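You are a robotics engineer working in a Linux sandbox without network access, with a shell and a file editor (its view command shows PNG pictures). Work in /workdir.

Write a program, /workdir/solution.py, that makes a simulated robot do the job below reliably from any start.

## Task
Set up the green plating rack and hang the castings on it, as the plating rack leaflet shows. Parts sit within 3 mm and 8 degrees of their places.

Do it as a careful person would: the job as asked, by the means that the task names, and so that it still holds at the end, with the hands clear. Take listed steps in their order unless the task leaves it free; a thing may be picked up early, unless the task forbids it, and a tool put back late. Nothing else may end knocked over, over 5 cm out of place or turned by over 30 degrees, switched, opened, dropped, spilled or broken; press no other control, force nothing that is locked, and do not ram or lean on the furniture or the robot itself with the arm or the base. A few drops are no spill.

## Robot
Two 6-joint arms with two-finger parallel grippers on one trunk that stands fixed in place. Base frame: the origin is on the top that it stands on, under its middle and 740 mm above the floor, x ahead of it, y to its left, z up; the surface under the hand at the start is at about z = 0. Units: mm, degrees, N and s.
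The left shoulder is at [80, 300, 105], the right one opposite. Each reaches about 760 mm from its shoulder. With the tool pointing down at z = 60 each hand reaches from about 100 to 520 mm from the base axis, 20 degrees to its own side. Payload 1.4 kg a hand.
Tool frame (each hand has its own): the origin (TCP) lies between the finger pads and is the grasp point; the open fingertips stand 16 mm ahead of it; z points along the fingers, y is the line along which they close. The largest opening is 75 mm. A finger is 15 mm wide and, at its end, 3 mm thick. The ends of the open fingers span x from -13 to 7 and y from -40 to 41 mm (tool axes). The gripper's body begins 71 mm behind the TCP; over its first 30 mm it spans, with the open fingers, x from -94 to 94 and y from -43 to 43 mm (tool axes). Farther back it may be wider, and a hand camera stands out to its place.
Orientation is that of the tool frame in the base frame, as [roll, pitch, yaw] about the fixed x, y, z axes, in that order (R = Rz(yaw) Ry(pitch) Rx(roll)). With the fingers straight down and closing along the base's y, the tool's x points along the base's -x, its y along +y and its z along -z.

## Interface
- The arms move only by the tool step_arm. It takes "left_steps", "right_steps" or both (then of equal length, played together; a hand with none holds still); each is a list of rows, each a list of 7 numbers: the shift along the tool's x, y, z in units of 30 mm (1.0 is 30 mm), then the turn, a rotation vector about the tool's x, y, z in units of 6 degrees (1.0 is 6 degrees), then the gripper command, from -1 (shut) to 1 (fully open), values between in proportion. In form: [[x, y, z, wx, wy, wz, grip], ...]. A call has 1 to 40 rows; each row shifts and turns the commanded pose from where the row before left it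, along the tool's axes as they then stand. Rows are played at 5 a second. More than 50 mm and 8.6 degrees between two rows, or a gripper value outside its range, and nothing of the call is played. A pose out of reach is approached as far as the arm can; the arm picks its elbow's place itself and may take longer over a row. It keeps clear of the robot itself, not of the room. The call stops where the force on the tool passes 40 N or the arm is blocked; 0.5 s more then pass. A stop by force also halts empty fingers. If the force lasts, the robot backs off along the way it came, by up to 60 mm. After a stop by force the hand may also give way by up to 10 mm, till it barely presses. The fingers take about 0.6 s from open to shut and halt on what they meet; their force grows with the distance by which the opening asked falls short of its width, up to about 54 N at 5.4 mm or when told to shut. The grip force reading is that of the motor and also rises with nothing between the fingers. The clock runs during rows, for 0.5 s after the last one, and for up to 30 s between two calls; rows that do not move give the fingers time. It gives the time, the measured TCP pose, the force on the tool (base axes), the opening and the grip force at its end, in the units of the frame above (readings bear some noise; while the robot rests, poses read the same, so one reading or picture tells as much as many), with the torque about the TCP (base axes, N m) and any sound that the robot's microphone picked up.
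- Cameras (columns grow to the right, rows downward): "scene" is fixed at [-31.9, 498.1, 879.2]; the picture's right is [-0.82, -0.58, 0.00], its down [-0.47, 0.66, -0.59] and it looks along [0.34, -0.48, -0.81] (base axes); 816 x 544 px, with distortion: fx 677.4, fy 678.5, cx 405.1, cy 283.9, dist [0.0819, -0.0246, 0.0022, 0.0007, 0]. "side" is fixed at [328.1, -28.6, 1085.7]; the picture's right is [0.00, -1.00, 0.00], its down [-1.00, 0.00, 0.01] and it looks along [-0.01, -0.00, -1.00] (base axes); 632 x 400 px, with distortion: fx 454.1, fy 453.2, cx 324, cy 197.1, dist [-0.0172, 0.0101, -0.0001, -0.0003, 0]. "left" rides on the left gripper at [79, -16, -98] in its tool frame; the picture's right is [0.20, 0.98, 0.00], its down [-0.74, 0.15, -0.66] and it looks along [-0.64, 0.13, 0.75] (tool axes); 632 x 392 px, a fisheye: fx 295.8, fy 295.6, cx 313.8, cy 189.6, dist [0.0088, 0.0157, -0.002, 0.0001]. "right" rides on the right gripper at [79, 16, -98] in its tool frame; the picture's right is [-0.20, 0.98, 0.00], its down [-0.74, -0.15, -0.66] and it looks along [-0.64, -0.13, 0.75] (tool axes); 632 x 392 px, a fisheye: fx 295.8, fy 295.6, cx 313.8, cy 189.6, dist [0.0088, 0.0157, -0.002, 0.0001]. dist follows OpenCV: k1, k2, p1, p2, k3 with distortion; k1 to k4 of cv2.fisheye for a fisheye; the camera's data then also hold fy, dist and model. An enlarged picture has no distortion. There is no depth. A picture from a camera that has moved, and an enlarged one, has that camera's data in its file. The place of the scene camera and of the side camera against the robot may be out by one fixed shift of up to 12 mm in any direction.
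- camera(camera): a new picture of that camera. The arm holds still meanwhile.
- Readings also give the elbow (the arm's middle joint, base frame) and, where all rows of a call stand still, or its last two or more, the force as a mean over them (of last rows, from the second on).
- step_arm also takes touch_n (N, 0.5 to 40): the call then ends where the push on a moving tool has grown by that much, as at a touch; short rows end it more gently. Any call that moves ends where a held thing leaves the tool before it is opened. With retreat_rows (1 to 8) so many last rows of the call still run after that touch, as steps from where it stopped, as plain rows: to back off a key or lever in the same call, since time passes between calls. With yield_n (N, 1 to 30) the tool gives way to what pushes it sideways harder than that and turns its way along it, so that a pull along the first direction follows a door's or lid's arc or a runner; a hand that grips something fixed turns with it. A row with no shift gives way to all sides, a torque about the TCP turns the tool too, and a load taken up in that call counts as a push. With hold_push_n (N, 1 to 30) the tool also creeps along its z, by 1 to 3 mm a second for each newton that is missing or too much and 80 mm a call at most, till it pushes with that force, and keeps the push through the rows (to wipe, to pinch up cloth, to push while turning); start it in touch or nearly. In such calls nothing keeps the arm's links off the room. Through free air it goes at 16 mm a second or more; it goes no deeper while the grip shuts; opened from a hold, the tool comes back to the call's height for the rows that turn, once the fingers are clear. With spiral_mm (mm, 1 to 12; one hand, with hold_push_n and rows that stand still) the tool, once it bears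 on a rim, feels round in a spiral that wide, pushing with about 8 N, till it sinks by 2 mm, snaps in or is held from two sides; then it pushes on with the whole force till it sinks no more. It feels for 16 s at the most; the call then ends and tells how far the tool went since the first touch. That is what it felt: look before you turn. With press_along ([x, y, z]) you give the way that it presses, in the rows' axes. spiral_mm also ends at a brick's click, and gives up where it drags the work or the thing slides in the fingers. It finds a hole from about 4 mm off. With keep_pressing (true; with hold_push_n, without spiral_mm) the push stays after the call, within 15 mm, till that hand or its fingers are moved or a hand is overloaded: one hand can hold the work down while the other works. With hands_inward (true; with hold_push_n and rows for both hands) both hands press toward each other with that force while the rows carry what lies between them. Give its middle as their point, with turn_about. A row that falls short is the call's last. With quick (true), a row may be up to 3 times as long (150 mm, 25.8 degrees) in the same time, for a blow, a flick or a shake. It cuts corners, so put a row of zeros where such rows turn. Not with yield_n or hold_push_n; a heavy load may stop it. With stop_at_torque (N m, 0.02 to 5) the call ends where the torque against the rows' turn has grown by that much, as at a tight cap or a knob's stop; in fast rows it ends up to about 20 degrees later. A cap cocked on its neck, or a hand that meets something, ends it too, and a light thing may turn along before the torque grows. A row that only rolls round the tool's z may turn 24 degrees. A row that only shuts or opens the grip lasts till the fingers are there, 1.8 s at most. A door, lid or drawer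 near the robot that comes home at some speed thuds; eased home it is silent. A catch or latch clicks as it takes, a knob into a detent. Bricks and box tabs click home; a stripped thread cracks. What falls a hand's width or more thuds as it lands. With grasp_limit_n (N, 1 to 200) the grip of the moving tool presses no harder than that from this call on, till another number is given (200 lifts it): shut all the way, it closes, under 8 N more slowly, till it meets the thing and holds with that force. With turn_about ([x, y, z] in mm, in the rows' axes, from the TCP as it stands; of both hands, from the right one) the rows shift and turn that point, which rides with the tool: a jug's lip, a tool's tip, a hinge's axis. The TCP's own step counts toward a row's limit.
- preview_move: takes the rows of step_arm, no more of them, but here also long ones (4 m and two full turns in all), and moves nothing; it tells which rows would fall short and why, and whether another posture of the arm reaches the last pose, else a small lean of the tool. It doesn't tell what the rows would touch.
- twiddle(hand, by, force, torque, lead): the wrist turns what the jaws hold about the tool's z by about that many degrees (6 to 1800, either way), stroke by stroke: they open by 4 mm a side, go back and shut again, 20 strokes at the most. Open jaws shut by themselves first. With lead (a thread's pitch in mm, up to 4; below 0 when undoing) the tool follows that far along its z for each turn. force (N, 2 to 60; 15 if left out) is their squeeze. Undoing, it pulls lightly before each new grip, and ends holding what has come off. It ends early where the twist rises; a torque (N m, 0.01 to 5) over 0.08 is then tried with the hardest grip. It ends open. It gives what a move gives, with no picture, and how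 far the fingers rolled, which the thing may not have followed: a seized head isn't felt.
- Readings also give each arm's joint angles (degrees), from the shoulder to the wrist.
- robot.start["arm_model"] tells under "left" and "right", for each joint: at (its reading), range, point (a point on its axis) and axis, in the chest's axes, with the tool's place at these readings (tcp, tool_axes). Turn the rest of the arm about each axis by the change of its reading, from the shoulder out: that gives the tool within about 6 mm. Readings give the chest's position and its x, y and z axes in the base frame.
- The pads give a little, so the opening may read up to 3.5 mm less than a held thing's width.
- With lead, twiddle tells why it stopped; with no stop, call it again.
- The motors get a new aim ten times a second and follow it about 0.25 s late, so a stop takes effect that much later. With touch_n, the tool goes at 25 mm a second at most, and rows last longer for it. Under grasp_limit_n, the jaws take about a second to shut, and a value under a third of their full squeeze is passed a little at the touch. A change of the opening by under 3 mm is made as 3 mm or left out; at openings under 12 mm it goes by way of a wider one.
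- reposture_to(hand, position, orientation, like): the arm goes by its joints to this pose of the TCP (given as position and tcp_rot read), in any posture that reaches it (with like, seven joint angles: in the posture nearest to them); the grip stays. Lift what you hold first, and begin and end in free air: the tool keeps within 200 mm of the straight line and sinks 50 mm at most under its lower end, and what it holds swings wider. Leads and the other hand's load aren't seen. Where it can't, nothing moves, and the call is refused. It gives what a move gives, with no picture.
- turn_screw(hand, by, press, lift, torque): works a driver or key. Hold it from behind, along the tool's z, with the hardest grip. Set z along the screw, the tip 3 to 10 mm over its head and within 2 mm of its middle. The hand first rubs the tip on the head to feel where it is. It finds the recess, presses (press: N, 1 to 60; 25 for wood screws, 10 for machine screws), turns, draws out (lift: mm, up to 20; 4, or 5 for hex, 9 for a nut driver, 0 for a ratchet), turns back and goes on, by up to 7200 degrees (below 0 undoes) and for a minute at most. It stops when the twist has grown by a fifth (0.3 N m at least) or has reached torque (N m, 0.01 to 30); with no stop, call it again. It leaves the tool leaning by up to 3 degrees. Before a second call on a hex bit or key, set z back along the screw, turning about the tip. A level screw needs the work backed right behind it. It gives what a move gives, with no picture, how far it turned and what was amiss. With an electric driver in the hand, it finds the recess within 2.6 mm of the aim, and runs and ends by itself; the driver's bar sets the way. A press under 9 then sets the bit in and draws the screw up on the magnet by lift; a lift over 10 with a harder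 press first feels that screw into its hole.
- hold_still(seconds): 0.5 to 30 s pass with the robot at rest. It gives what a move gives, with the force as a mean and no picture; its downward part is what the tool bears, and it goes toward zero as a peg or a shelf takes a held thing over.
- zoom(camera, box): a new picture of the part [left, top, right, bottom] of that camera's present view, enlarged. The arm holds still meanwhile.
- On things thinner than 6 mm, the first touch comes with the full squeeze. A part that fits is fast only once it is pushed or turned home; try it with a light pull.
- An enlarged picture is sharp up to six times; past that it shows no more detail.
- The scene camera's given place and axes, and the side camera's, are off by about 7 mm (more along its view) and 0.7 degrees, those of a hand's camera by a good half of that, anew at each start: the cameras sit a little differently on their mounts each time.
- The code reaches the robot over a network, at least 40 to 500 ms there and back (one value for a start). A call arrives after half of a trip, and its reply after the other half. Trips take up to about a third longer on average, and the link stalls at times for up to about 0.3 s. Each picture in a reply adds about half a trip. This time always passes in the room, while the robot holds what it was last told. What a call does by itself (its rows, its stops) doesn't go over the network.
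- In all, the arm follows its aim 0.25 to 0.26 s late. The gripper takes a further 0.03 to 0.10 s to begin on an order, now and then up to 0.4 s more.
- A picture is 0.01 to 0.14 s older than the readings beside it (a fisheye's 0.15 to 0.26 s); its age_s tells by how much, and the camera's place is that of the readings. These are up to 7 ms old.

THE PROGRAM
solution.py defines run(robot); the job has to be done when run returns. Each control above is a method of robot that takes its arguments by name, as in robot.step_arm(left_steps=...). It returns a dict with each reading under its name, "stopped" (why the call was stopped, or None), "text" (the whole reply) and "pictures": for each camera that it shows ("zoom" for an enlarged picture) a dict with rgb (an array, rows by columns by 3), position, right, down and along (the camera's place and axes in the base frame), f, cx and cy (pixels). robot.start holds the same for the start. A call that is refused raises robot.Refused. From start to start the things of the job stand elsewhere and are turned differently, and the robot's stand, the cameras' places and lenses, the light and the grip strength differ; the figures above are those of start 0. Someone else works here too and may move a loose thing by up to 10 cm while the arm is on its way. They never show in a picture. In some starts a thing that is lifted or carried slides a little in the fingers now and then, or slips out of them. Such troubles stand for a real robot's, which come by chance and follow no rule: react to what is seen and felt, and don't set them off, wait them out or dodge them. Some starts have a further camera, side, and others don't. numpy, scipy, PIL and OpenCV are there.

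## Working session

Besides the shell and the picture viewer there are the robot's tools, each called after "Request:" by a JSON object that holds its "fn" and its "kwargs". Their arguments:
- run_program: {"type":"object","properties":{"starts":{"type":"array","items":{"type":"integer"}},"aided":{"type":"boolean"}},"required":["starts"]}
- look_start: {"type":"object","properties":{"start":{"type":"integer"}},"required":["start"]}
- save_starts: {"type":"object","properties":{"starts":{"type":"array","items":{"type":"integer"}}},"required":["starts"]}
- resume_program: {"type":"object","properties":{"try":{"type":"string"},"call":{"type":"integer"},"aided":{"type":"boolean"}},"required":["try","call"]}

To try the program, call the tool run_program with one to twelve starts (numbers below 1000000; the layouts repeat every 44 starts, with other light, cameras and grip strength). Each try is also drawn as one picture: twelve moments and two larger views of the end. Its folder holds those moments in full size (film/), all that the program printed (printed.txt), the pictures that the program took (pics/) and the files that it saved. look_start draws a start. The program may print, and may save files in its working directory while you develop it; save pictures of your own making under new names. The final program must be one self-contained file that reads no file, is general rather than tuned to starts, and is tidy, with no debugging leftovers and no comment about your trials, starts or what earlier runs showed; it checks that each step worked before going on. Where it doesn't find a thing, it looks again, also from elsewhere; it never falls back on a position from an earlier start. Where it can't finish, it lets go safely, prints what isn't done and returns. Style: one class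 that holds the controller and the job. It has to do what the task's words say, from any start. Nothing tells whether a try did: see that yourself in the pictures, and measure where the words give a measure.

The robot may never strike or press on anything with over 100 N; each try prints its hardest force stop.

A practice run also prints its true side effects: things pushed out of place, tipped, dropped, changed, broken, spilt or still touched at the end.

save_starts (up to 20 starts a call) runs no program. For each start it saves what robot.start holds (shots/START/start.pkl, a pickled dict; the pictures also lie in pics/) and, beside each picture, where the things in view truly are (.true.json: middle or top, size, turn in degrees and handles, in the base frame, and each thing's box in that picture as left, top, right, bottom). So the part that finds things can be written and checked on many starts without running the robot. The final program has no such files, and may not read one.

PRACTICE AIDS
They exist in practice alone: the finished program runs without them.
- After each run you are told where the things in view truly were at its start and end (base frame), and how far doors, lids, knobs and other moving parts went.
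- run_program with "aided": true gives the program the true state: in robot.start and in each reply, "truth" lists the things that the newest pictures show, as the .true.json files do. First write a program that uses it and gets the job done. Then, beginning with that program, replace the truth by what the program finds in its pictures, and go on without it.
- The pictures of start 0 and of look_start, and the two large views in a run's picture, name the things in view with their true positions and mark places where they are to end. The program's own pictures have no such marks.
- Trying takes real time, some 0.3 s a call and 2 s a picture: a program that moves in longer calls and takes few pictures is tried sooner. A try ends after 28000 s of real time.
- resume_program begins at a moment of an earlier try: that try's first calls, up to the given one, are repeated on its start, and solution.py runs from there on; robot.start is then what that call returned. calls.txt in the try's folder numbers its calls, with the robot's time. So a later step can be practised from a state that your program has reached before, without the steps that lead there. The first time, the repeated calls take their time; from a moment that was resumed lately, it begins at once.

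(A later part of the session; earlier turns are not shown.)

```bash
cd /workdir && cat src/p5.py
```

```text
    # ------------------------------------------------------------ planning

    def way_in(self, kind, tool, on_rack):
        """The tool's poses, from far to near, by which it comes to `tool`."""
        if on_rack:
            high, camera = THREADING.get(kind), apply(tool, [88, 0, -108])
            far = np.clip(norm(abs(camera) - [80, 300, 105]) - 95, 21, 42)  # close to a shoulder it comes from above
            shifts = [(-8, 0, 33), (0, 0, 26)]
            if high:
                shifts = [(-far, 0, high + 68 - 1.5 * far), (-21, 0, high), (-2, 0, high)]
            shifts = np.array(shifts) @ self.rack.pose[:3, :3].T
        else:
            shifts = np.outer([45, 25, 9], unit(UP - tool[:3, 1] * tool[2, 1]))
        return [frame(*shift) @ tool for shift in shifts] + [tool]

    def best_reach(self, arm, kind, pose, grasp, on_rack, ignored=None):
        """The best tool pose for a grasp on a part at `pose`, with its cost; None if there is no room or reach."""
        others = self.robot_balls([])
        offsets = self.errors[arm.part][:6]
        tools = pose @ LIKENESSES[kind] @ grasp.pose
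        q = angles_for(arm.side, tools) - offsets
        costs = 5 * abs(np.arcsin(np.clip(tools[:, 2, 1], -1, 1))) + norm(q[:, 4:] / [70, 120], axis=1)
        costs += max(0, -arm.side * pose[1, 3] - 100) / 60
        costs[(leeway(q) < .5) | (tools[:, 2, 2] > .1)] = np.inf
        best, least = None, -1.5 - self.daring * (not on_rack)
        for tool, cost in sorted(zip(tools, costs), key=lambda pair: pair[1]):
            if cost >= (best.cost if best else np.inf):
                break
            poses = self.way_in(kind, tool, on_rack)[::-1] + [tool @ frame(z=-BACK_OFF)] * on_rack
            path = angles_for(arm.side, np.array(poses))
            path += self.solve(arm, tool) - path[0]
            spare, room, doubtful = leeway(path).min(), 2.5, False
            if spare < 1:
                continue
            stops = path[[0, 2, -1] if on_rack else [0, -1]]
            cramped = arm.body_room - min(self.body_gap(arm, angles) for angles in stops)
            cost += max(0, 9 - spare) / 3 + max(0, 65 - path[0, 2]) / 8
            cost += max(0, cramped + 20) / 8 + max(0, cramped - 12) / 2
            if cramped > 25 or best and cost >= best.cost:
                continue
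            for at, angles in zip(poses, path):
                balls = self.body_balls(arm, angles, at, grasp.width + SPARE_OPENING[on_rack])
                room = self.gap(balls, others, [ignored], room)
                doubtful |= self.clutter_gap(balls, True) < 0
                if room < least and (on_rack or room < least - 5.5
                                     or self.gap(balls * [1, 1, 1, .8], others, [ignored], 0.) < least):
                    break
            else:
                if on_rack and kind in RADIUS:  # it may sit deeper in the fingers than planned
                    deeper = frame(*self.rack.pose[:3, :3] @ [3, 0, 5]) @ tool
                    cost += 2 - 2 * gap_to(SHAPES['frame'], self.rack.pose,
                                           self.body_balls(arm, path[0], deeper, grasp.width + 4), 1.)
                cost += (2.5 - room) / 2 + 4 * doubtful
                cost += TIGHT * (room < 0 or spare < 3 or cramped > 0) + TIGHT * (room < -1.5)
                if not best or cost < best.cost:
                    best = Bag(tool=tool, cost=cost)
        return best

    def best_turn(self, seat, yaw):
        """The best arm and grasp for turning a hook that stands in its socket by `yaw` off its heading."""
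        options = []
        for arm, grasp in itertools.product(self.arms, TURNING_GRASPS):
            reaches = list(itertools.takewhile(bool, (
                self.best_reach(arm, 'hook', self.rack.pose @ seat.pose @ frame(rz=angle), grasp, True, seat.thing)
                for angle in (yaw, yaw / 2, 0))))
            if len(reaches) == 3:
                options.append(Bag(arm=arm, grasp=grasp, cost=grasp.cost + max(reach.cost for reach in reaches)))
        return cheapest(options)

    def best_seating(self, arm, seat, grasp):
        """How a part held so goes into its seat.  A hook may go in askew if it can be turned afterwards."""
        for yaw in sorted(range(-120, 121, 10), key=abs) if seat.kind == 'hook' else [0]:
            reach = self.best_reach(arm, seat.kind, self.rack.pose @ seat.aim @ frame(rz=yaw), grasp, True, arm.held)
            if reach and (yaw == 0 or self.best_turn(seat, yaw)):
                reach.cost += abs(yaw) / 30 + 2 * (yaw != 0)
                return reach
        return None

    def best_release(self, arm, thing, pose, grasp):
        """How a part held so is set down at a pose on the table."""
        reach = self.best_reach(arm, thing.kind, released_at(thing.kind, pose, grasp), grasp, False, thing)
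        return reach and Bag(**vars(reach), pose=pose)

    def free_places(self, thing):
        """Poses on the bare table at which a part could be set down, or a casting fall over, nearest first."""
        points, others = SHAPES[thing.kind].balls[:, :3], np.vstack([MAST, FEET])
        points = np.vstack([points, RADIUS.get(thing.kind, 0) * CORNERS * [1.5, .5, 0]])
        rests = resting(thing.kind)
        rests = rests[:1] if thing.kind in RADIUS and abs(thing.pose[2, 0]) < .7 else rests[:2]
        spots = np.mgrid[170:490:45., -400:410:40.].reshape(2, -1).T
        for spot in sorted(spots, key=lambda spot: norm(spot - thing.pose[:2, 3])):
            for rest, yaw in itertools.product(rests, range(0, 360, 30)):
                pose = frame(*spot, rz=yaw) @ rest
                around = np.c_[apply(pose, points)[:, :2], np.full((len(points), 2), 20)]
                if self.open_table[map_cells(around)].all() and self.gap(around, others, [thing], 0.) >= 0:
                    yield pose

    def tries_with(self, arm, grasp, pose):
        """The cost of having tried before to take a part that lies here, above all by the same spot and grasp."""
        here = [tried for tried in self.tries if norm(tried.at - pose[:3, 3]) < 15]
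        alike = [tried for tried in here if norm(apply(tried.grasp.pose - grasp.pose, 13 * UP)) < 6]
        return 2 * len(here) + 1.5 * len(alike) ** 2 + sum(4 for x in alike if x.arm is arm and x.grasp is grasp)

    def plan(self, seat):
        """Which part to take for a seat, with which arm and grasp, and where to set it down first if need be."""
        kind = seat.kind
        finals = [(arm, grasp, reach.cost) for arm, grasp in itertools.product(self.arms, GRASPS[kind])
                  if (reach := self.best_seating(arm, seat, grasp))]

        def picks(thing, pose, choices):
            return [Bag(arm=arm, grasp=grasp, thing=thing, via=None,
                        cost=cost + grasp.cost + reach.cost + pose[0, 3] / 100 + self.tries_with(arm, grasp, pose))
                    for arm, grasp, cost in choices if (reach := self.best_reach(arm, kind, pose, grasp, False, thing))]

        options = [pick for thing in self.loose(kind) for pick in picks(thing, thing.pose, finals)]
        if not finals or any(pick.cost < TIGHT for pick in options):
            return cheapest(options)
        for thing in self.loose(kind):
            shifts = itertools.product(self.arms, SHIFTING_GRASPS[kind], [0])
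            firsts = sorted(picks(thing, thing.pose, shifts), key=lambda pick: pick.cost)[:16]
            found = 0
            for pose in self.free_places(thing) if firsts else ():
                releases = ((pick, self.best_release(pick.arm, thing, pose, righted(pick.grasp))) for pick in firsts)
                first, down = next(filter(all, releases), (None, None))
                if first:
                    second = cheapest(picks(thing, pose, finals))
                    onward = second.cost if second else 4 * TIGHT - min(150, norm((pose - thing.pose)[:3, 3])) / 20
                    options.append(Bag(**{**vars(first), 'via': pose, 'cost': (first.cost + down.cost) / 2 + onward}))
                    found += (onward < TIGHT) + bool(second) / 2
                if found > 15:
                    break
            if any(pick.cost < .7 * TIGHT for pick in options):
                break
        return cheapest(options)

    # ------------------------------------------------------------ taking and placing

    def sight_part(self, arm, thing, near, first):
        """Measures a part anew, around the point `near`, with a hand's camera; tells whether it is still there."""
        shape, is_bar, doubt = CLOSE_UPS[thing.kind], thing.kind == 'bar', 4. if first else 1.5
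        points = apply(thing.pose, shape.balls[:, :3])
        view = self.look_at(arm.name, points[norm(points - near, axis=1) < 75], (5 + 4 * doubt) * (1 + is_bar), 3)
        hidden = self.masked_for(view, thing)
        turns = {'bar': [.4, .4, doubt / 2], 'hook': [1, 1, 2 * doubt]}.get(thing.kind, [.2] * 3)
        around = [frame(*shift) @ thing.pose for shift in itertools.product((-2.5 * doubt, 0, 2.5 * doubt), repeat=3)]
        searches = [([thing.pose], [doubt, doubt, doubt / 2, *turns]), (around, [1.25 * doubt] * 3 + [1, 1, 2 * doubt])]
        if first and not is_bar:
            searches.append(([thing.pose, *propped(thing.pose)], [6, 6, 4, 9, 9, 9]))
        if first and thing.kind in ('ring', 'medium hoop'):  # one that has rolled away may lean on something
            searches.append(([frame(*pose[:3, 3], rz=yaw) @ frame(ry=lean) for pose in around[1::6]
                              for yaw in range(0, 180, 20) for lean in (-15, 15)], [6, 6, 4, 8, 8, 8]))
        margin = .3 if shape.colour in ('copper', 'gold') else .12
        found = likeliest((best_fit(view, shape, *search, hidden) for search in searches), shape.colour, margin)
        if not found or abs((found.pose - thing.pose)[:3, 3]).max() > doubt * (2 + 4 * found.score):
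            return False
        if first and is_bar and not (bar_ends_show(view, found.pose, hidden)
                                     and prong_tips_show(view, found.pose, hidden) > -.7):
            return False
        if first and shape.colour == 'silver' and found.count < .27 * outline_length(view, shape, found.pose):
            return False
        in_hand = inv(self.tool_pose(arm)) @ found.pose
        if first and norm(twist(inv(thing.pose) @ found.pose)[3:]) < 18:
            self.correct_arm(arm, apply(found.pose @ inv(thing.pose), near), near)
        thing.pose = self.tool_pose(arm) @ in_hand
        return True

    @staticmethod
    def holds_well(arm):
        return -3.5 < arm.opening - arm.width < 2

    def sight_held(self, arm, view=None, margin=.12):
        """Measures how the part lies between the fingers, unless the rack hides it; it may have tipped there."""
        kind, tool = arm.held.kind, self.tool_pose(arm)
        if not self.holds_well(arm):
            raise Setback(f'the {arm.name} hand has lost the {kind}')
        points = apply(arm.hold, SHAPES[kind].balls[:, :3])
        at_rack, view = bool(view), view or self.look_at(arm.name, apply(tool, points[points[:, 0] > -45]), 10, 3)
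        self.carry_along()
        hidden = self.masked_for(view, arm.held)
        if len(outline(view, CLOSE_UPS[kind], arm.held.pose, hidden)[0]) < 25 and at_rack:
            return Bag(pose=arm.held.pose, cov=spread([1.5] * 6))

        def tipped(tip, turns):
            guess = frame(z=12, ry=tip) @ frame(z=-12) @ arm.hold
            cov = spread([2.5, .5, 2.5, *turns], inv(guess) @ frame(z=12))
            return fit(view, CLOSE_UPS[kind], tool @ guess, cov, hidden)

        askew = 3 if kind in RADIUS or arm.width > 15 else .5
        ways = [(0, [.15] * 3)] * (kind in RADIUS)
        ways += [(tip, [askew, 5, askew]) for tip in sorted(range(-75, 76, 15), key=abs)]
        found = likeliest(itertools.starmap(tipped, ways), SHAPES[kind].colour, margin)
        if not found:
            raise Setback(f'the {kind} has shifted in the {arm.name} hand')
        arm.hold = inv(tool) @ found.pose
        self.carry_along()
        return found

    def watch(self, arm, thing, tool):
        """Stands the idle arm where its camera will see from the side a part that `arm` brings to the rack."""
        idle, goal, shape = self.other(arm), self.solve(arm, tool), SHAPES[thing.kind]
        if arm.held:
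            thing.pose = tool @ arm.hold
        middle = thing.pose[:3, 3]
        busy_ray = unit(middle - (tool @ arm.mount)[:3, 3])
        others = self.room_for(arm, tool)

        def promise(q):
            camera = self.tool_pose(idle, q) @ idle.mount
            seen = apply(inv(camera), middle)
            framed = seen[2] > 0 and (abs(seen[:2] / seen[2] - [0, -.2]) < [.6, .25]).all()
            return framed * norm(np.cross(busy_ray, unit(middle - camera[:3, 3])))

        def merit(q):
            posed = self.tool_pose(idle, q)
            balls = self.body_balls(idle, q, posed, idle.opening)
            if balls[:, 2].min() < 95 or self.gap(balls, others, [thing], 20., True) < 20:
                return -1.
            view = Bag(name=idle.name, rgb=np.zeros((200, 200)), f=500., centre=np.zeros(2), pose=posed @ idle.mount)
            view.centre = 100 - project(view, middle)
            view.hidden = self.robot_mask(view, [(idle, q, posed), (arm, goal, tool)])
            shown, whole = (len(outline(view, shape, thing.pose, hidden)[0])
                            for hidden in (self.masked_for(view, thing), 0 * view.hidden))
            return promise(q) * shown / max(1, whole)

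        best, best_merit = idle.q, merit(idle.q) if promise(idle.q) else 0.
        if best_merit < .18:
            aside = PARKED + [self.idle_swing(idle, self.rack.pose) + 12 * idle.side, 0, 0, 0, 0, 0]
            low, high = aside - [35, 3, 25, 35, 35, 100], aside + [35, 45, 25, 3, 35, 100]
            postures = (q for q in np.random.default_rng(0).uniform(low, high, (3000, 6)) if promise(q) > .5)
            merits = ((q, value) for q in postures if (value := merit(q)) >= 0)
            best = max([(best, best_merit + .05), *itertools.islice(merits, 20)], key=lambda pair: pair[1])[0]
        self.carry_along()
        if best is not idle.q:
            self.travel(idle, best)

    def sight_at_rack(self, arm, thing, free=False):
        """Measures a part against the rack: across its line of sight with this hand, and along it with the other."""
        shape = CLOSE_UPS[thing.kind]
        self.carry_along()
        try:
            side_view = self.sight_rack(self.other(arm), thing.pose[:3, 3])
            side_pose = inv(self.rack.pose) @ side_view.pose
        except Setback:
            side_view = None
        view = self.sight_rack(arm)
        expected = thing.pose
        if arm.held:
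            found = self.sight_held(arm, view, .12 * (thing.kind not in RADIUS))
        else:
            ways = [[1.5] * 3 + [.15] * 3] * (thing.kind in RADIUS)
            ways += [[far] * 3 + SEAT_PLAY[thing.kind] for far in (1.5, 5)]
< truncated lines 252-433 >
...0), pace=3., look=True, free=False)
                and abs(self.held_miss(arm, place)[2:4]) @ [1, 2] < 9)

    def hang_casting(self, arm, place):
        """Threads the casting over the prong's lip and lowers it on to the prong."""
        high = THREADING[arm.held.kind]
        if not (self.bring(arm, frame(-21, 0, high) @ place, [4, 1.8, 1.8, 4, 3, 3])
                and self.bring(arm, frame(-2, 0, high) @ place, [2, 2, 3, 4, 2.5, 2], look=True)):
            return False
        self.bring(arm, frame(-.3, .5, 5) @ place, [.6, 1.2, 2, 4, 2.5, 2], look=True, pace=3., free=False)
        if self.held_miss(arm, place)[0] > -5:
            self.bring(arm, frame(-.3, .5, 1.3) @ place, [1, 1.5, 1.3, 4, 2.5, 2], pace=3., free=False)
        return (abs(self.held_miss(arm, place)[:3]) < [5, 4, 4]).all()

    def dip_hook(self, arm, place):
        """Puts the end of the hook's stem into the socket; if it lands on the rim, it is rubbed round there."""
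        tip, dipped = frame(z=-24), frame(z=9) @ place
        if not self.bring(arm, frame(z=20.5) @ place, [.5, .5, 2, 1, 1, 3], tip, look=True):
            return False
        self.bring(arm, dipped, pace=3., free=False)
        for shift in RUBBING:
            if self.held_miss(arm, dipped)[2] < 3.5:
                return self.bring(arm, dipped, [1.5, 1.5, 3, 1.5, 1.5, 3], tip, pace=3., free=False)
            self.bring(arm, frame(*shift) @ dipped, pace=3., free=False)
        return False

    def plant_hook(self, arm, place):
        """Lowers the hook's stem into the socket, aiming anew whenever it stays on the rim."""
        return (self.bring(arm, frame(z=26) @ place, [1, 1, 3, 1, 1, 3], frame(z=-24), look=True)
                and any(self.dip_hook(arm, place) for _ in range(3))
                and self.bring(arm, frame(z=-1) @ place, pace=3., look=True, free=False)
                and (abs(self.held_miss(arm, place)) < [3, 3, 6, 7, 7, 15]).all())

    def seat_part(self, arm, seat):
        """Carries the held part to its seat, puts it in and lets go."""
        thing = arm.held
        put = {'bar': self.lay_bar, 'hook': self.plant_hook}.get(seat.kind, self.hang_casting)
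        for _ in range(5):
            reach = self.best_seating(arm, seat, Bag(pose=inv(arm.hold), width=arm.width))
            if not reach:
                break
            place = inv(self.rack.pose) @ reach.tool @ arm.hold
            way = self.way_in(seat.kind, reach.tool, True)
            self.make_way(arm, reach.tool)
            self.travel(arm, self.solve(arm, way[0]))
            self.watch(arm, thing, way[-2])
            hold = arm.hold
            seen = self.attempt(self.sight_held, arm, self.sight_rack(arm))
            if not seen or abs(twist(inv(hold) @ arm.hold)).max() > 7:
                arm.hold = hold  # the leaflet behind the rack can mislead, so look again over the table
                self.park(arm)
                self.sight_held(arm)
                continue
            target = self.rack.pose @ place @ inv(arm.hold)
            if abs(twist(inv(reach.tool) @ target)).max() > 7:
                continue
            arm.way_out = self.way_in(seat.kind, target, True)[-2::-1]
            if put(arm, place):
                thing.seat, seat.thing, thing.on_rack = seat, thing, place
                self.let_go(arm)
                return
            self.back_out(arm)
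        raise Setback(f'the {seat.kind} does not go into its seat')

    def seat_miss(self, seat):
        """How far, in mm and in degrees, a seat's part was last seen from its place."""
        off = inv(seat.pose) @ seat.thing.on_rack
        angle = np.degrees(np.arccos(min(1, abs(off[0, 0])))) if seat.kind in RADIUS else norm(twist(off)[3:])
        return norm(off[:3, 3]), angle

    def inspect(self, arm, seat):
        """Checks that a part has stayed in its seat: with the hands' cameras, or else with the fixed ones."""
        if not self.sight_at_rack(arm, seat.thing):
            self.review()
        elif seat.kind in RADIUS:
            seat.thing.on_rack = seat.pose

    def remeasure(self, thing, views):
        """The pose of a part on the rack that suits all these views best.  A casting may be anywhere on its prong."""
        shape, masks = SHAPES[thing.kind], [self.masked_for(view, thing) for view in views]
        guesses, results = [thing.on_rack], []
        if thing.kind in RADIUS:
            guesses = [thing.seat.pose @ frame(x, .6, rz=yaw) for x in np.linspace(-6, 6, 9) for yaw in (0, -14, 14)]
        for guess in guesses:
            known = Bag(pose=self.rack.pose @ guess, cov=spread([1, .6, .3, *SEAT_PLAY[thing.kind]]))
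            hits = count = 0
            for view, hidden in zip(views, masks):
                found = fit(view, shape, known.pose, known.cov, hidden, (5, 4, 3, 3), known.pose)
                known = found if found.count > 25 and found.score > GOOD_SCORE[shape.colour] else known
                hits, count = hits + found.score * found.count, count + found.count
            results.append(Bag(pose=known.pose, score=hits / (count + 10), count=count))
        for view, hidden in zip(views, masks):
            if shape.colour == 'silver' and view.name in self.backdrops:  # the label's letters also fit that outline
                new = changes(view, self.backdrops[view.name])
                for found in results:
                    found.score += (filled(view, shape, found.pose, hidden, new) - .37) / len(views)
        oddness = [abs(twist(inv(thing.seat.pose) @ guess)).sum() / 200 for guess in guesses]
        return max(zip(results, oddness), key=lambda pair: pair[0].score - pair[1])[0]

    def review_seat(self, seat, views):
        """Measures a seat's part.  Gives it if it may be gone though thought there, or be there though thought lost."""
        place = self.rack.pose @ seat.pose
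        thing = seat.thing or Bag(kind=seat.kind, pose=place, seat=seat, on_rack=seat.pose, lead=1.)
        found = self.remeasure(thing, views)
        before, thing.lead = thing.lead, found.score - (.55 if SHAPES[seat.kind].colour == 'silver' else .3)
        if thing.lead > min(0, seat.attempts / 20 - .2):
            thing.on_rack = inv(self.rack.pose) @ found.pose
        if thing.lead > .35:
            self.note_seated(thing)
        doubtful = thing.lead < min(0, before - .1) and found.count > 40 if seat.thing else thing.lead > -.2
        return doubtful and thing

    def look_closer(self, thing):
        """Lets a hand's camera decide whether a part is in its seat."""
        seat, measured = thing.seat, thing.on_rack
        thing.pose, lead, thing.lead = self.rack.pose @ measured, thing.lead, 1.
        choice = self.best_hold(thing)
        self.make_way(choice.arm, choice.tool)
        self.travel(choice.arm, self.solve(choice.arm, self.way_in(seat.kind, choice.tool, True)[0]),
                    choice.grasp.width + SPARE_OPENING[False])
        self.sight_rack(choice.arm)
        self.note_seated(thing)
        if not self.sight_at_rack(choice.arm, thing):
            print(f'a {seat.kind} is not in its seat')
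            self.forget(thing)
        elif seat.kind in RADIUS and self.seat_miss(seat)[1] < 8:
            thing.on_rack = measured
        thing.lead = lead

    def review(self):
        """Measures all that is on the rack with the fixed cameras, which see best where on its prong a casting is."""
        self.uncover(self.rack.pose)
        views = [view for name in self.fixed if (view := self.gauged_view(name))]
        doubtful = [self.review_seat(seat, views)
                    for seat in self.seats if seat.thing or seat.attempts and self.missing(seat.kind)]
        for thing in filter(None, doubtful):
            unlikely = thing.lead < -.2
            if not self.attempt(self.look_closer, thing) and unlikely:
                self.forget(thing)
        if not self.seated('large hoop'):
            self.backdrops = {view.name: view for view in views}
        self.carry_along()

    def turn_hook(self, seat):
        """Takes a hook that stands in its socket by the collar, and turns its curl to the back."""
        yaw = heading(seat.thing.on_rack)
        turn = self.best_turn(seat, yaw)
        if not turn:
            raise Setback('no room to turn the hook')
        arm = turn.arm
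        self.pick(arm, seat.thing, turn.grasp)
        tool = self.tool_pose(arm)
        axis = frame(*(tool @ arm.hold)[:3, 3])
        yaw = heading(inv(self.rack.pose) @ tool @ arm.hold)
        arc = [axis @ frame(rz=-angle) @ inv(axis) @ tool for angle in np.linspace(0, yaw, 8)[1:]]
        self.glide(arm, arc, 10., free=False)
        self.bring(arm, frame(z=-.5) @ seat.pose, [2, 2, 1.5, 3, 3, 1.2], free=False)
        self.let_go(arm)
        self.inspect(arm, seat)

    def best_hold(self, thing):
        """The best arm, grasp and tool pose for a part that is on the rack."""
        ways = TURNING_GRASPS if thing.kind == 'hook' else GRASPS[thing.kind]
        choice = cheapest([Bag(arm=arm, grasp=grasp, tool=reach.tool, cost=grasp.cost + reach.cost)
                           for arm, grasp in itertools.product(self.arms, ways)
                           if (reach := self.best_reach(arm, thing.kind, thing.pose, grasp, True, thing))])
        if not choice:
            raise Setback(f'no room to get at the {thing.kind} on the rack')
        return choice

    def take_hold(self, seat):
        """Closes the handier hand on a part that is on the rack, and gives that arm."""
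        choice = self.best_hold(seat.thing)
        self.pick(choice.arm, seat.thing, choice.grasp)
        return choice.arm

    def shift_casting(self, seat):
        """Moves a casting along its prong, and turns it square."""
        arm = self.take_hold(seat)
        self.bring(arm, frame(z=4) @ seat.thing.on_rack, pace=3., free=False)
        self.bring(arm, frame(0, .5, 4) @ seat.aim, [.5, 1.2, 2, 4, 1.5, 1.5], pace=3.)
        self.bring(arm, frame(0, .5, 1.3) @ seat.aim, [1, 1.5, 1.3, 4, 2.5, 2], pace=3., free=False)
        self.let_go(arm)
        self.inspect(arm, seat)

    def take_out(self, seat):
        """Takes a part that does not sit well off the rack again."""
        self.lift(self.take_hold(seat))

    # ------------------------------------------------------------ the job

    def is_done(self, seat, limits=(2.2, 5.5)):
        return bool(seat.thing) and (np.array(self.seat_miss(seat)) < limits).all()

    def bears_castings(self, seat):
        return any(other.thing and other.base is seat for other in self.seats)

    def needs_work(self, seat):
        blocked = seat.base and not seat.base.thing or self.bears_castings(seat)
        return not self.is_done(seat) and not blocked and seat.attempts < ATTEMPTS

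    def fetch(self, seat):
        """Takes up a part for a seat, or moves one to where it can be taken up the right way."""
        if self.in_doubt and seat.attempts > 1 and self.missing(seat.kind):  # a lost part may have ended in the seat
            self.review()
            if seat.thing:
                return
        self.daring = 2 * min(3, seat.attempts // 3)
        plan = not self.in_doubt and self.plan(seat)
        if not plan:
            self.survey()
            while not (plan := self.plan(seat)) and self.daring < 6:
                self.daring += 2
        if not plan:
            seat.attempts += 3
            self.review()
            raise Setback(f'no {seat.kind} can be taken')
        self.tries.append(Bag(kind=seat.kind, arm=plan.arm, grasp=plan.grasp, at=plan.thing.pose[:3, 3]))
        self.pick(plan.arm, plan.thing, plan.grasp)
        if plan.arm.held:
            self.lift(plan.arm)
            if plan.via is not None:
                self.set_down(plan.arm, [plan.via])

    def work_on(self, seat):
        if any(arm.held for arm in self.arms):
            raise Setback('a hand is not free')
        if seat.thing:
            {'bar': self.take_out, 'hook': self.turn_hook}.get(seat.kind, self.shift_casting)(seat)
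        else:
            self.fetch(seat)
        for arm in self.arms:
            if arm.held:
                self.seat_part(arm, seat)
                self.inspect(arm, seat)

    def free_hand(self, arm):
        """Brings a hand clear and empty."""
        if arm.held and arm.held.seat:
            self.let_go(arm)
        if arm.held and not self.holds_well(arm):
            self.forget(arm.held)
            arm.held = None
            self.set_grip(arm, arm.width + SPARE_OPENING[True])
        self.back_out(arm)
        if arm.held:
            self.set_down(arm, self.free_places(arm.held))

    def unload(self, arm):
        """Lets go of a part that cannot be carried to a free place, as low as there is room to go."""
        others, tool = self.robot_balls([self.other(arm)]), self.tool_pose(arm)
        path = list(itertools.takewhile(lambda q: leeway(q) > 0 and self.gaps_at(arm, q, others, False).min() > 0,
                                        (self.solve(arm, frame(z=-down) @ tool) for down in range(5, 400, 5))))
        if path:
            self.drive(arm, path, 10., free=False)
        self.let_go(arm)

    def attempt(self, step, *arguments, tries=1):
        """Runs a step, again after a setback if there are tries left, and tells whether it came through."""
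        for _ in range(tries):
            try:
                step(*arguments)
                return True
            except (Setback, self.robot.Refused, *FAILED_MEASURES) as setback:
                print(setback)
        return False

    def complete(self, seats):
        """Works on these seats, and checks them, till none needs any more."""
        while any(self.needs_work(seat) for seat in seats):
            for seat in seats:
                while self.needs_work(seat):
                    seat.attempts += 1
                    if not self.attempt(self.work_on, seat):
                        self.recover()
                        if seat.thing:
                            break
            self.attempt(self.review, tries=2)

    def recover(self):
        self.in_doubt = True
        for arm in self.arms:
            if not self.attempt(self.free_hand, arm, tries=4) and arm.held:
                self.attempt(self.unload, arm)

    def run(self):
        for name in self.fixed:
            self.attempt(self.overview, name)
        for arm in self.arms:
            self.attempt(self.raise_arm, arm)
        if self.attempt(self.get_ready, tries=3):
            for step in range(len(PARTS)):
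                self.complete([seat for seat in self.seats if seat.kind in PARTS[:step + 1]])
            self.uncover(self.rack.pose)
        for seat in self.seats:
            if not self.is_done(seat, (3, 8)):
                fault = 'not quite in its place' if seat.thing else 'missing from the rack'
                print(f'not done: a {seat.kind} is {fault}')


def run(robot):
    PlatingRackJob(robot).run()
```

```bash
cd /workdir && python3 v.py s530 r53.99 171 138 146 && python3 a43.py 53.99
```

```text
53.99 tray [ 328. -293.   -0.] ; ring [ 448. -407.   12.] 18; block [219. -62.   0.] ; bar [287. -23.  10.] 0; ring [ 454. -297.   12.] 15; ring [ 203. -295.   12.] 25; ring [ 376. -422.   12.] 17
```

View /workdir/m.png

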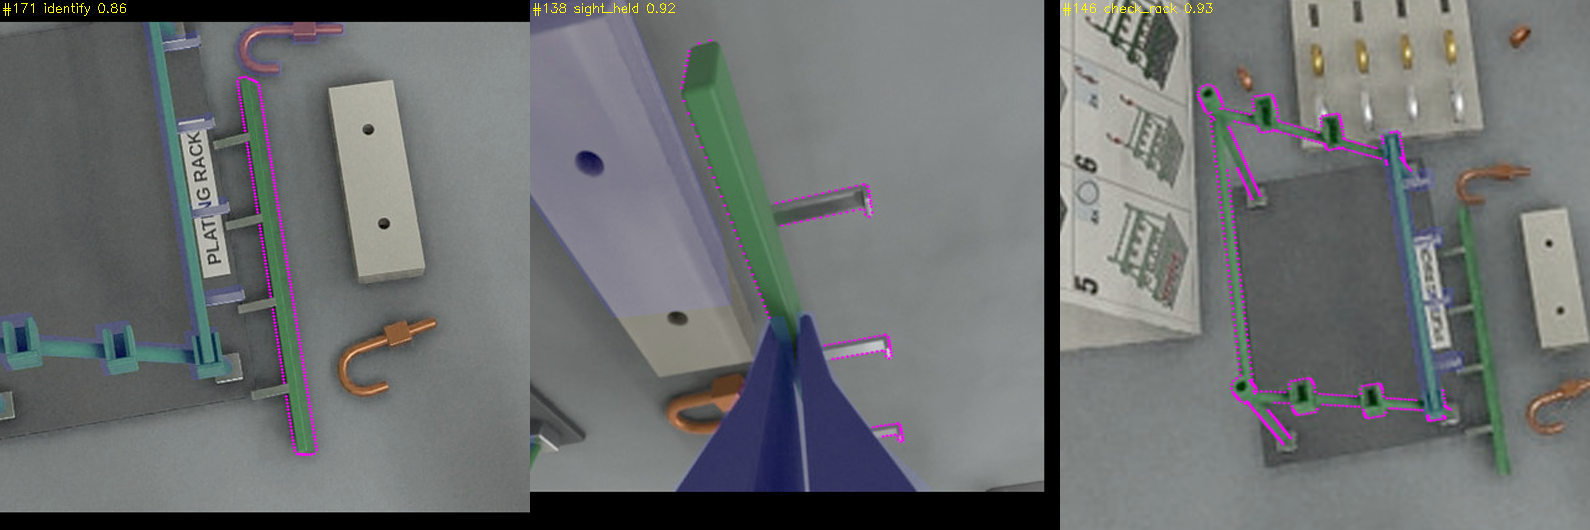

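```bash
cd /workdir && sed -n 250,436p src/p5.py
```

```text
            ways = [[1.5] * 3 + [.15] * 3] * (thing.kind in RADIUS)
            ways += [[far] * 3 + SEAT_PLAY[thing.kind] for far in (1.5, 5)]
            found = likeliest((fit(view, shape, thing.pose, spread(way), self.masked_for(view, thing)) for way in ways),
                              shape.colour)
        if not found:
            return False
        if thing.kind in RADIUS and not free:  # it may have tipped on its prong, so its size tells little
            ray = unit((found.pose - view.pose)[:3, 3])
            found.pose = frame(*ray * (ray @ (expected - found.pose)[:3, 3])) @ found.pose
        if side_view:
            side_view.pose = self.rack.pose @ side_pose
            side_view.hidden = self.robot_mask(side_view)
            found = self.refit(side_view, shape, thing, found, view)
        thing.on_rack = inv(self.rack.pose) @ found.pose
        if arm.held:
            arm.hold = inv(self.tool_pose(arm)) @ found.pose
        self.carry_along()
        return True

    def refit(self, view, shape, thing, found, first_view):
        """Improves a fit, chiefly along the line of sight of the view that it came from."""
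        camera = apply(inv(found.pose), first_view.pose[:3, 3])
        spot = np.array([0, 60 * np.sign(camera[1]) * (thing.kind == 'bar'), 0])
        ray = unit(spot - camera)
        turns = [.15] * 3 if thing.kind in RADIUS else [.4 * play for play in SEAT_PLAY[thing.kind]]
        cov = found.cov + spread([.35] * 3 + turns, frame(*spot))
        cov[:3, :3] += 3 ** 2 * np.outer(ray, ray)
        better = fit(view, shape, found.pose, cov, self.masked_for(view, thing), (7, 5, 4, 3, 3))
        return better if better.score > GOOD_SCORE[shape.colour] else found

    def pick(self, arm, thing, grasp):
        """Closes a hand on a part, looking at it twice on the way, unless it lies too differently for this grasp."""
        on_rack = thing.seat is not None
        reach = self.best_reach(arm, thing.kind, thing.pose, grasp, on_rack, thing)
        if not reach:
            raise Setback(f'no room to take the {thing.kind}')
        self.make_way(arm, reach.tool)
        self.get_in_step(arm, afresh=True)
        grip = inv(thing.pose) @ reach.tool

        def way():
            if on_rack and thing.kind == 'bar':
                return [thing.pose @ grip @ frame(z=-back) for back in (36, 15, 0)]
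            return self.way_in(thing.kind, thing.pose @ grip, on_rack)

        self.travel(arm, self.solve(arm, way()[0]), grasp.width + SPARE_OPENING[on_rack])
        arm.way_out = [self.tool_pose(arm)]
        for first, part in ((True, slice(1, -1)), (False, slice(-1, None))):
            if on_rack:
                self.sight_rack(arm)
            elif not self.sight_part(arm, thing, reach.tool[:3, 3], first):
                self.empty_places.append(thing.pose[:3, 3])
                self.forget(thing)
                raise Setback(f'the {thing.kind} is not where it was')
            elif norm(twist(inv(reach.tool) @ thing.pose @ grip)[3:]) > 18:
                self.back_out(arm)
                return
            self.glide(arm, way()[part], 7.)
        target = thing.pose @ grip
        if (self.tool_pose(arm) - target)[2, 3] > 5 and not on_rack:  # a finger may stand on an edge beside the part
            self.set_grip(arm, grasp.width + 4)
            self.glide(arm, [target], 5., free=False)
        if norm((self.tool_pose(arm) - target)[:3, 3]) > 6:
            self.in_doubt = True
            raise Setback(f'something is in the way to the {thing.kind}')
        self.settle(arm, target, target @ frame(z=12), [1.2, 1.8, 1.2, 2.5, 3, 2.5])
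        hold = inv(self.tool_pose(arm)) @ thing.pose
        arm.held, arm.width = thing, grasp.width
        arm.hold = arm.first_hold = grasp.righting @ frame(*(hold - inv(grip))[:3] @ grip[:, 3] * [1, 0, 1]) @ inv(grip)
        self.set_grip(arm, 0)
        if not self.holds_well(arm):
            raise Setback(f'the fingers missed the {thing.kind}')

    def lift(self, arm):
        """Brings the part that a hand has just closed on clear of the table, or out of its seat."""
        tool, seat = self.tool_pose(arm), arm.held.seat
        if seat:
            arm.held.seat = seat.thing = None
            arm.way_out = self.way_in(seat.kind, tool, True)[-2::-1]
            self.back_out(arm)
        else:
            heights = [height for height in (20, 45) if leeway(self.solve(arm, frame(z=height) @ tool)) > 0]
            self.glide(arm, [frame(z=max(heights, default=10)) @ tool], 10., free=False)
            arm.way_out = []
        if arm.held.kind not in RADIUS or not self.holds_well(arm):
            self.sight_held(arm)

    def let_go(self, arm):
        self.carry_along()
        thing, arm.held = arm.held, None
        thing.on_rack = inv(self.rack.pose) @ thing.pose
        self.set_grip(arm, arm.width + SPARE_OPENING[bool(thing.seat)])
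        arm.way_out = [self.tool_pose(arm) @ frame(z=-BACK_OFF)]
        if thing.seat and thing.kind in RADIUS:  # it rolls to the middle of its prong, and the fingers follow it there
            aside = np.clip((inv(self.rack.pose) @ thing.pose - thing.seat.pose)[1, 3], -4, 4)
            follow = frame(*self.rack.pose[:3, :3] @ [-1.5, .6 - aside, 0]) @ self.tool_pose(arm)
            arm.way_out = [follow @ frame(z=-back) for back in (1.5, BACK_OFF)]
        self.back_out(arm)

    def back_out(self, arm):
        """Leaves the way it came.  A held part is first raised on the spot, so that it catches on nothing."""
        poses, arm.way_out = [pose for pose in arm.way_out if leeway(self.solve(arm, pose)) > 0], []
        if poses and arm.held:
            tool = self.tool_pose(arm)
            raised = frame(z=max(0, (poses.pop(0) - tool)[2, 3])) @ tool
            self.glide(arm, [raised], 5., free=False)
            self.settle(arm, raised, frame(*raised[:3, 3]), [4, 3, 2.5, 5, 5, 5], False)
        if poses:
            self.glide(arm, poses, 10., free=False)

    def touch_down(self, arm, target):
        """Lowers the tool through `target` until it stays behind its command; gives how high above it that is."""
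        for height in (2, -3, -8, -13):
            self.glide(arm, [frame(z=height) @ target], 3., free=False)
            reached = self.tool_pose(arm)[2, 3] - target[2, 3]
            if reached > height + 3:
                break
        return reached

    def set_down(self, arm, places):
        """Sets the held part on the table, at the handiest of these places; one that has tipped is swung down."""
        thing, places = arm.held, list(places)
        swung = [inv(grasp.pose) for grasp in GRASPS[thing.kind] if thing.kind in RADIUS]
        for hold in (arm.hold, arm.first_hold, *swung):
            grasp = Bag(pose=inv(hold), width=arm.width)
            reaches = (self.best_release(arm, thing, pose, grasp) for pose in places)
            if reach := cheapest(itertools.islice(filter(None, reaches), 15)):
                break
        else:
            raise Setback(f'no room to set the {thing.kind} down')
        target, tip = reach.tool, twist(arm.hold @ inv(hold)) * (thing.kind not in RADIUS)
        lowest = min(SHAPES[thing.kind].balls[:, :3], key=lambda point: apply(target @ arm.hold, point)[2])
        ends = [apply(target @ frame(*share * tip) @ hold, lowest) for share in np.linspace(1, 0, 6)]
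        swing = [frame(*ends[-1] - end) @ target for end in ends if ends[-1][2] - end[2] > 10] + [frame(z=10) @ target]
        self.make_way(arm, target)
        self.travel(arm, self.solve(arm, frame(z=25 / len(swing)) @ swing[0]))
        arm.way_out = [frame(z=35) @ target]
        self.glide(arm, swing, free=False)
        self.settle(arm, swing[-1], frame(*(swing[-1] @ hold)[:3, 3]), [5, 5, 8, 1.5, 1.5, 5], False)
        if self.touch_down(arm, target) > 12:
            self.open_table[map_cells(apply(target @ hold, SHAPES[thing.kind].balls[:, :3]))] = False
            raise Setback(f'something is in the way of the {thing.kind}')
        self.drive(arm, [arm.q + self.errors[arm.part][12:18] * arm.play], 3., free=False)  # eases the pressure
        self.in_doubt |= hold is not arm.hold
        arm.hold = hold
        self.let_go(arm)
        thing.pose = frame(*(thing.pose - target @ hold)[:2, 3]) @ reach.pose
        self.set_aside.append((thing.kind, thing.pose))

    def bring(self, arm, place, tolerance=None, about=np.eye(4), look=False, pace=6., free=True):
        """Brings the held part to a pose in the rack's frame, looking anew if asked; tells whether it got there."""
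        self.glide(arm, [self.rack.pose @ place @ inv(arm.hold)], pace, free)
        if norm(self.held_miss(arm, place, inv(arm.hold))[:3]) > 7:
            return False
        hold = arm.hold
        if look:
            self.sight_at_rack(arm, arm.held, free)
        if not tolerance:
            return True
        if norm(twist(inv(hold) @ arm.hold)[3:]) > 12:  # too much to make up for so near to the rack
            arm.hold = hold
            return False
        point = self.rack.pose @ frame(*(place @ about)[:3, 3])
        self.settle(arm, self.rack.pose @ place @ inv(arm.hold), point, tolerance, free)
        return (abs(self.held_miss(arm, place, about)) < np.add(tolerance, 1.3)).all()

    def held_miss(self, arm, place, about=np.eye(4)):
        """How far the held part's point `about` is from where it would be at `place`, in the rack's axes."""
        point = self.rack.pose @ frame(*(place @ about)[:3, 3])
        return twist(inv(point) @ self.tool_pose(arm) @ arm.hold @ inv(self.rack.pose @ place) @ point)

    def lay_bar(self, arm, place):
        """Dips the bar's near end into its pocket, slides it to the pocket's end wall, and lowers the far end."""
        end = np.sign(inv(arm.hold)[1, 3])
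        corner = frame(0, end * 115.5, -9)

        def tilted(along, up, tilt):
            return place @ corner @ frame(0, end * along, up, rx=-end * tilt) @ inv(corner)

        return (self.bring(arm, tilted(-5.5, 23, 3), look=True)
                and self.bring(arm, tilted(-5.5, 18.5, 3), [.6, 2, 1.8, .8, 2, .5], corner)
                and self.bring(arm, tilted(-5, 9, 3), [.8, 3, 2.5, .8, 2, .4], frame(y=-end * 60), free=False)
                and self.bring(arm, tilted(2, 8, 3), pace=3., free=False)
                and self.bring(arm, tilted(1.5, 0, 0), pace=3., look=True, free=False)
                and abs(self.held_miss(arm, place)[2:4]) @ [1, 2] < 9)

    def hang_casting(self, arm, place):
```

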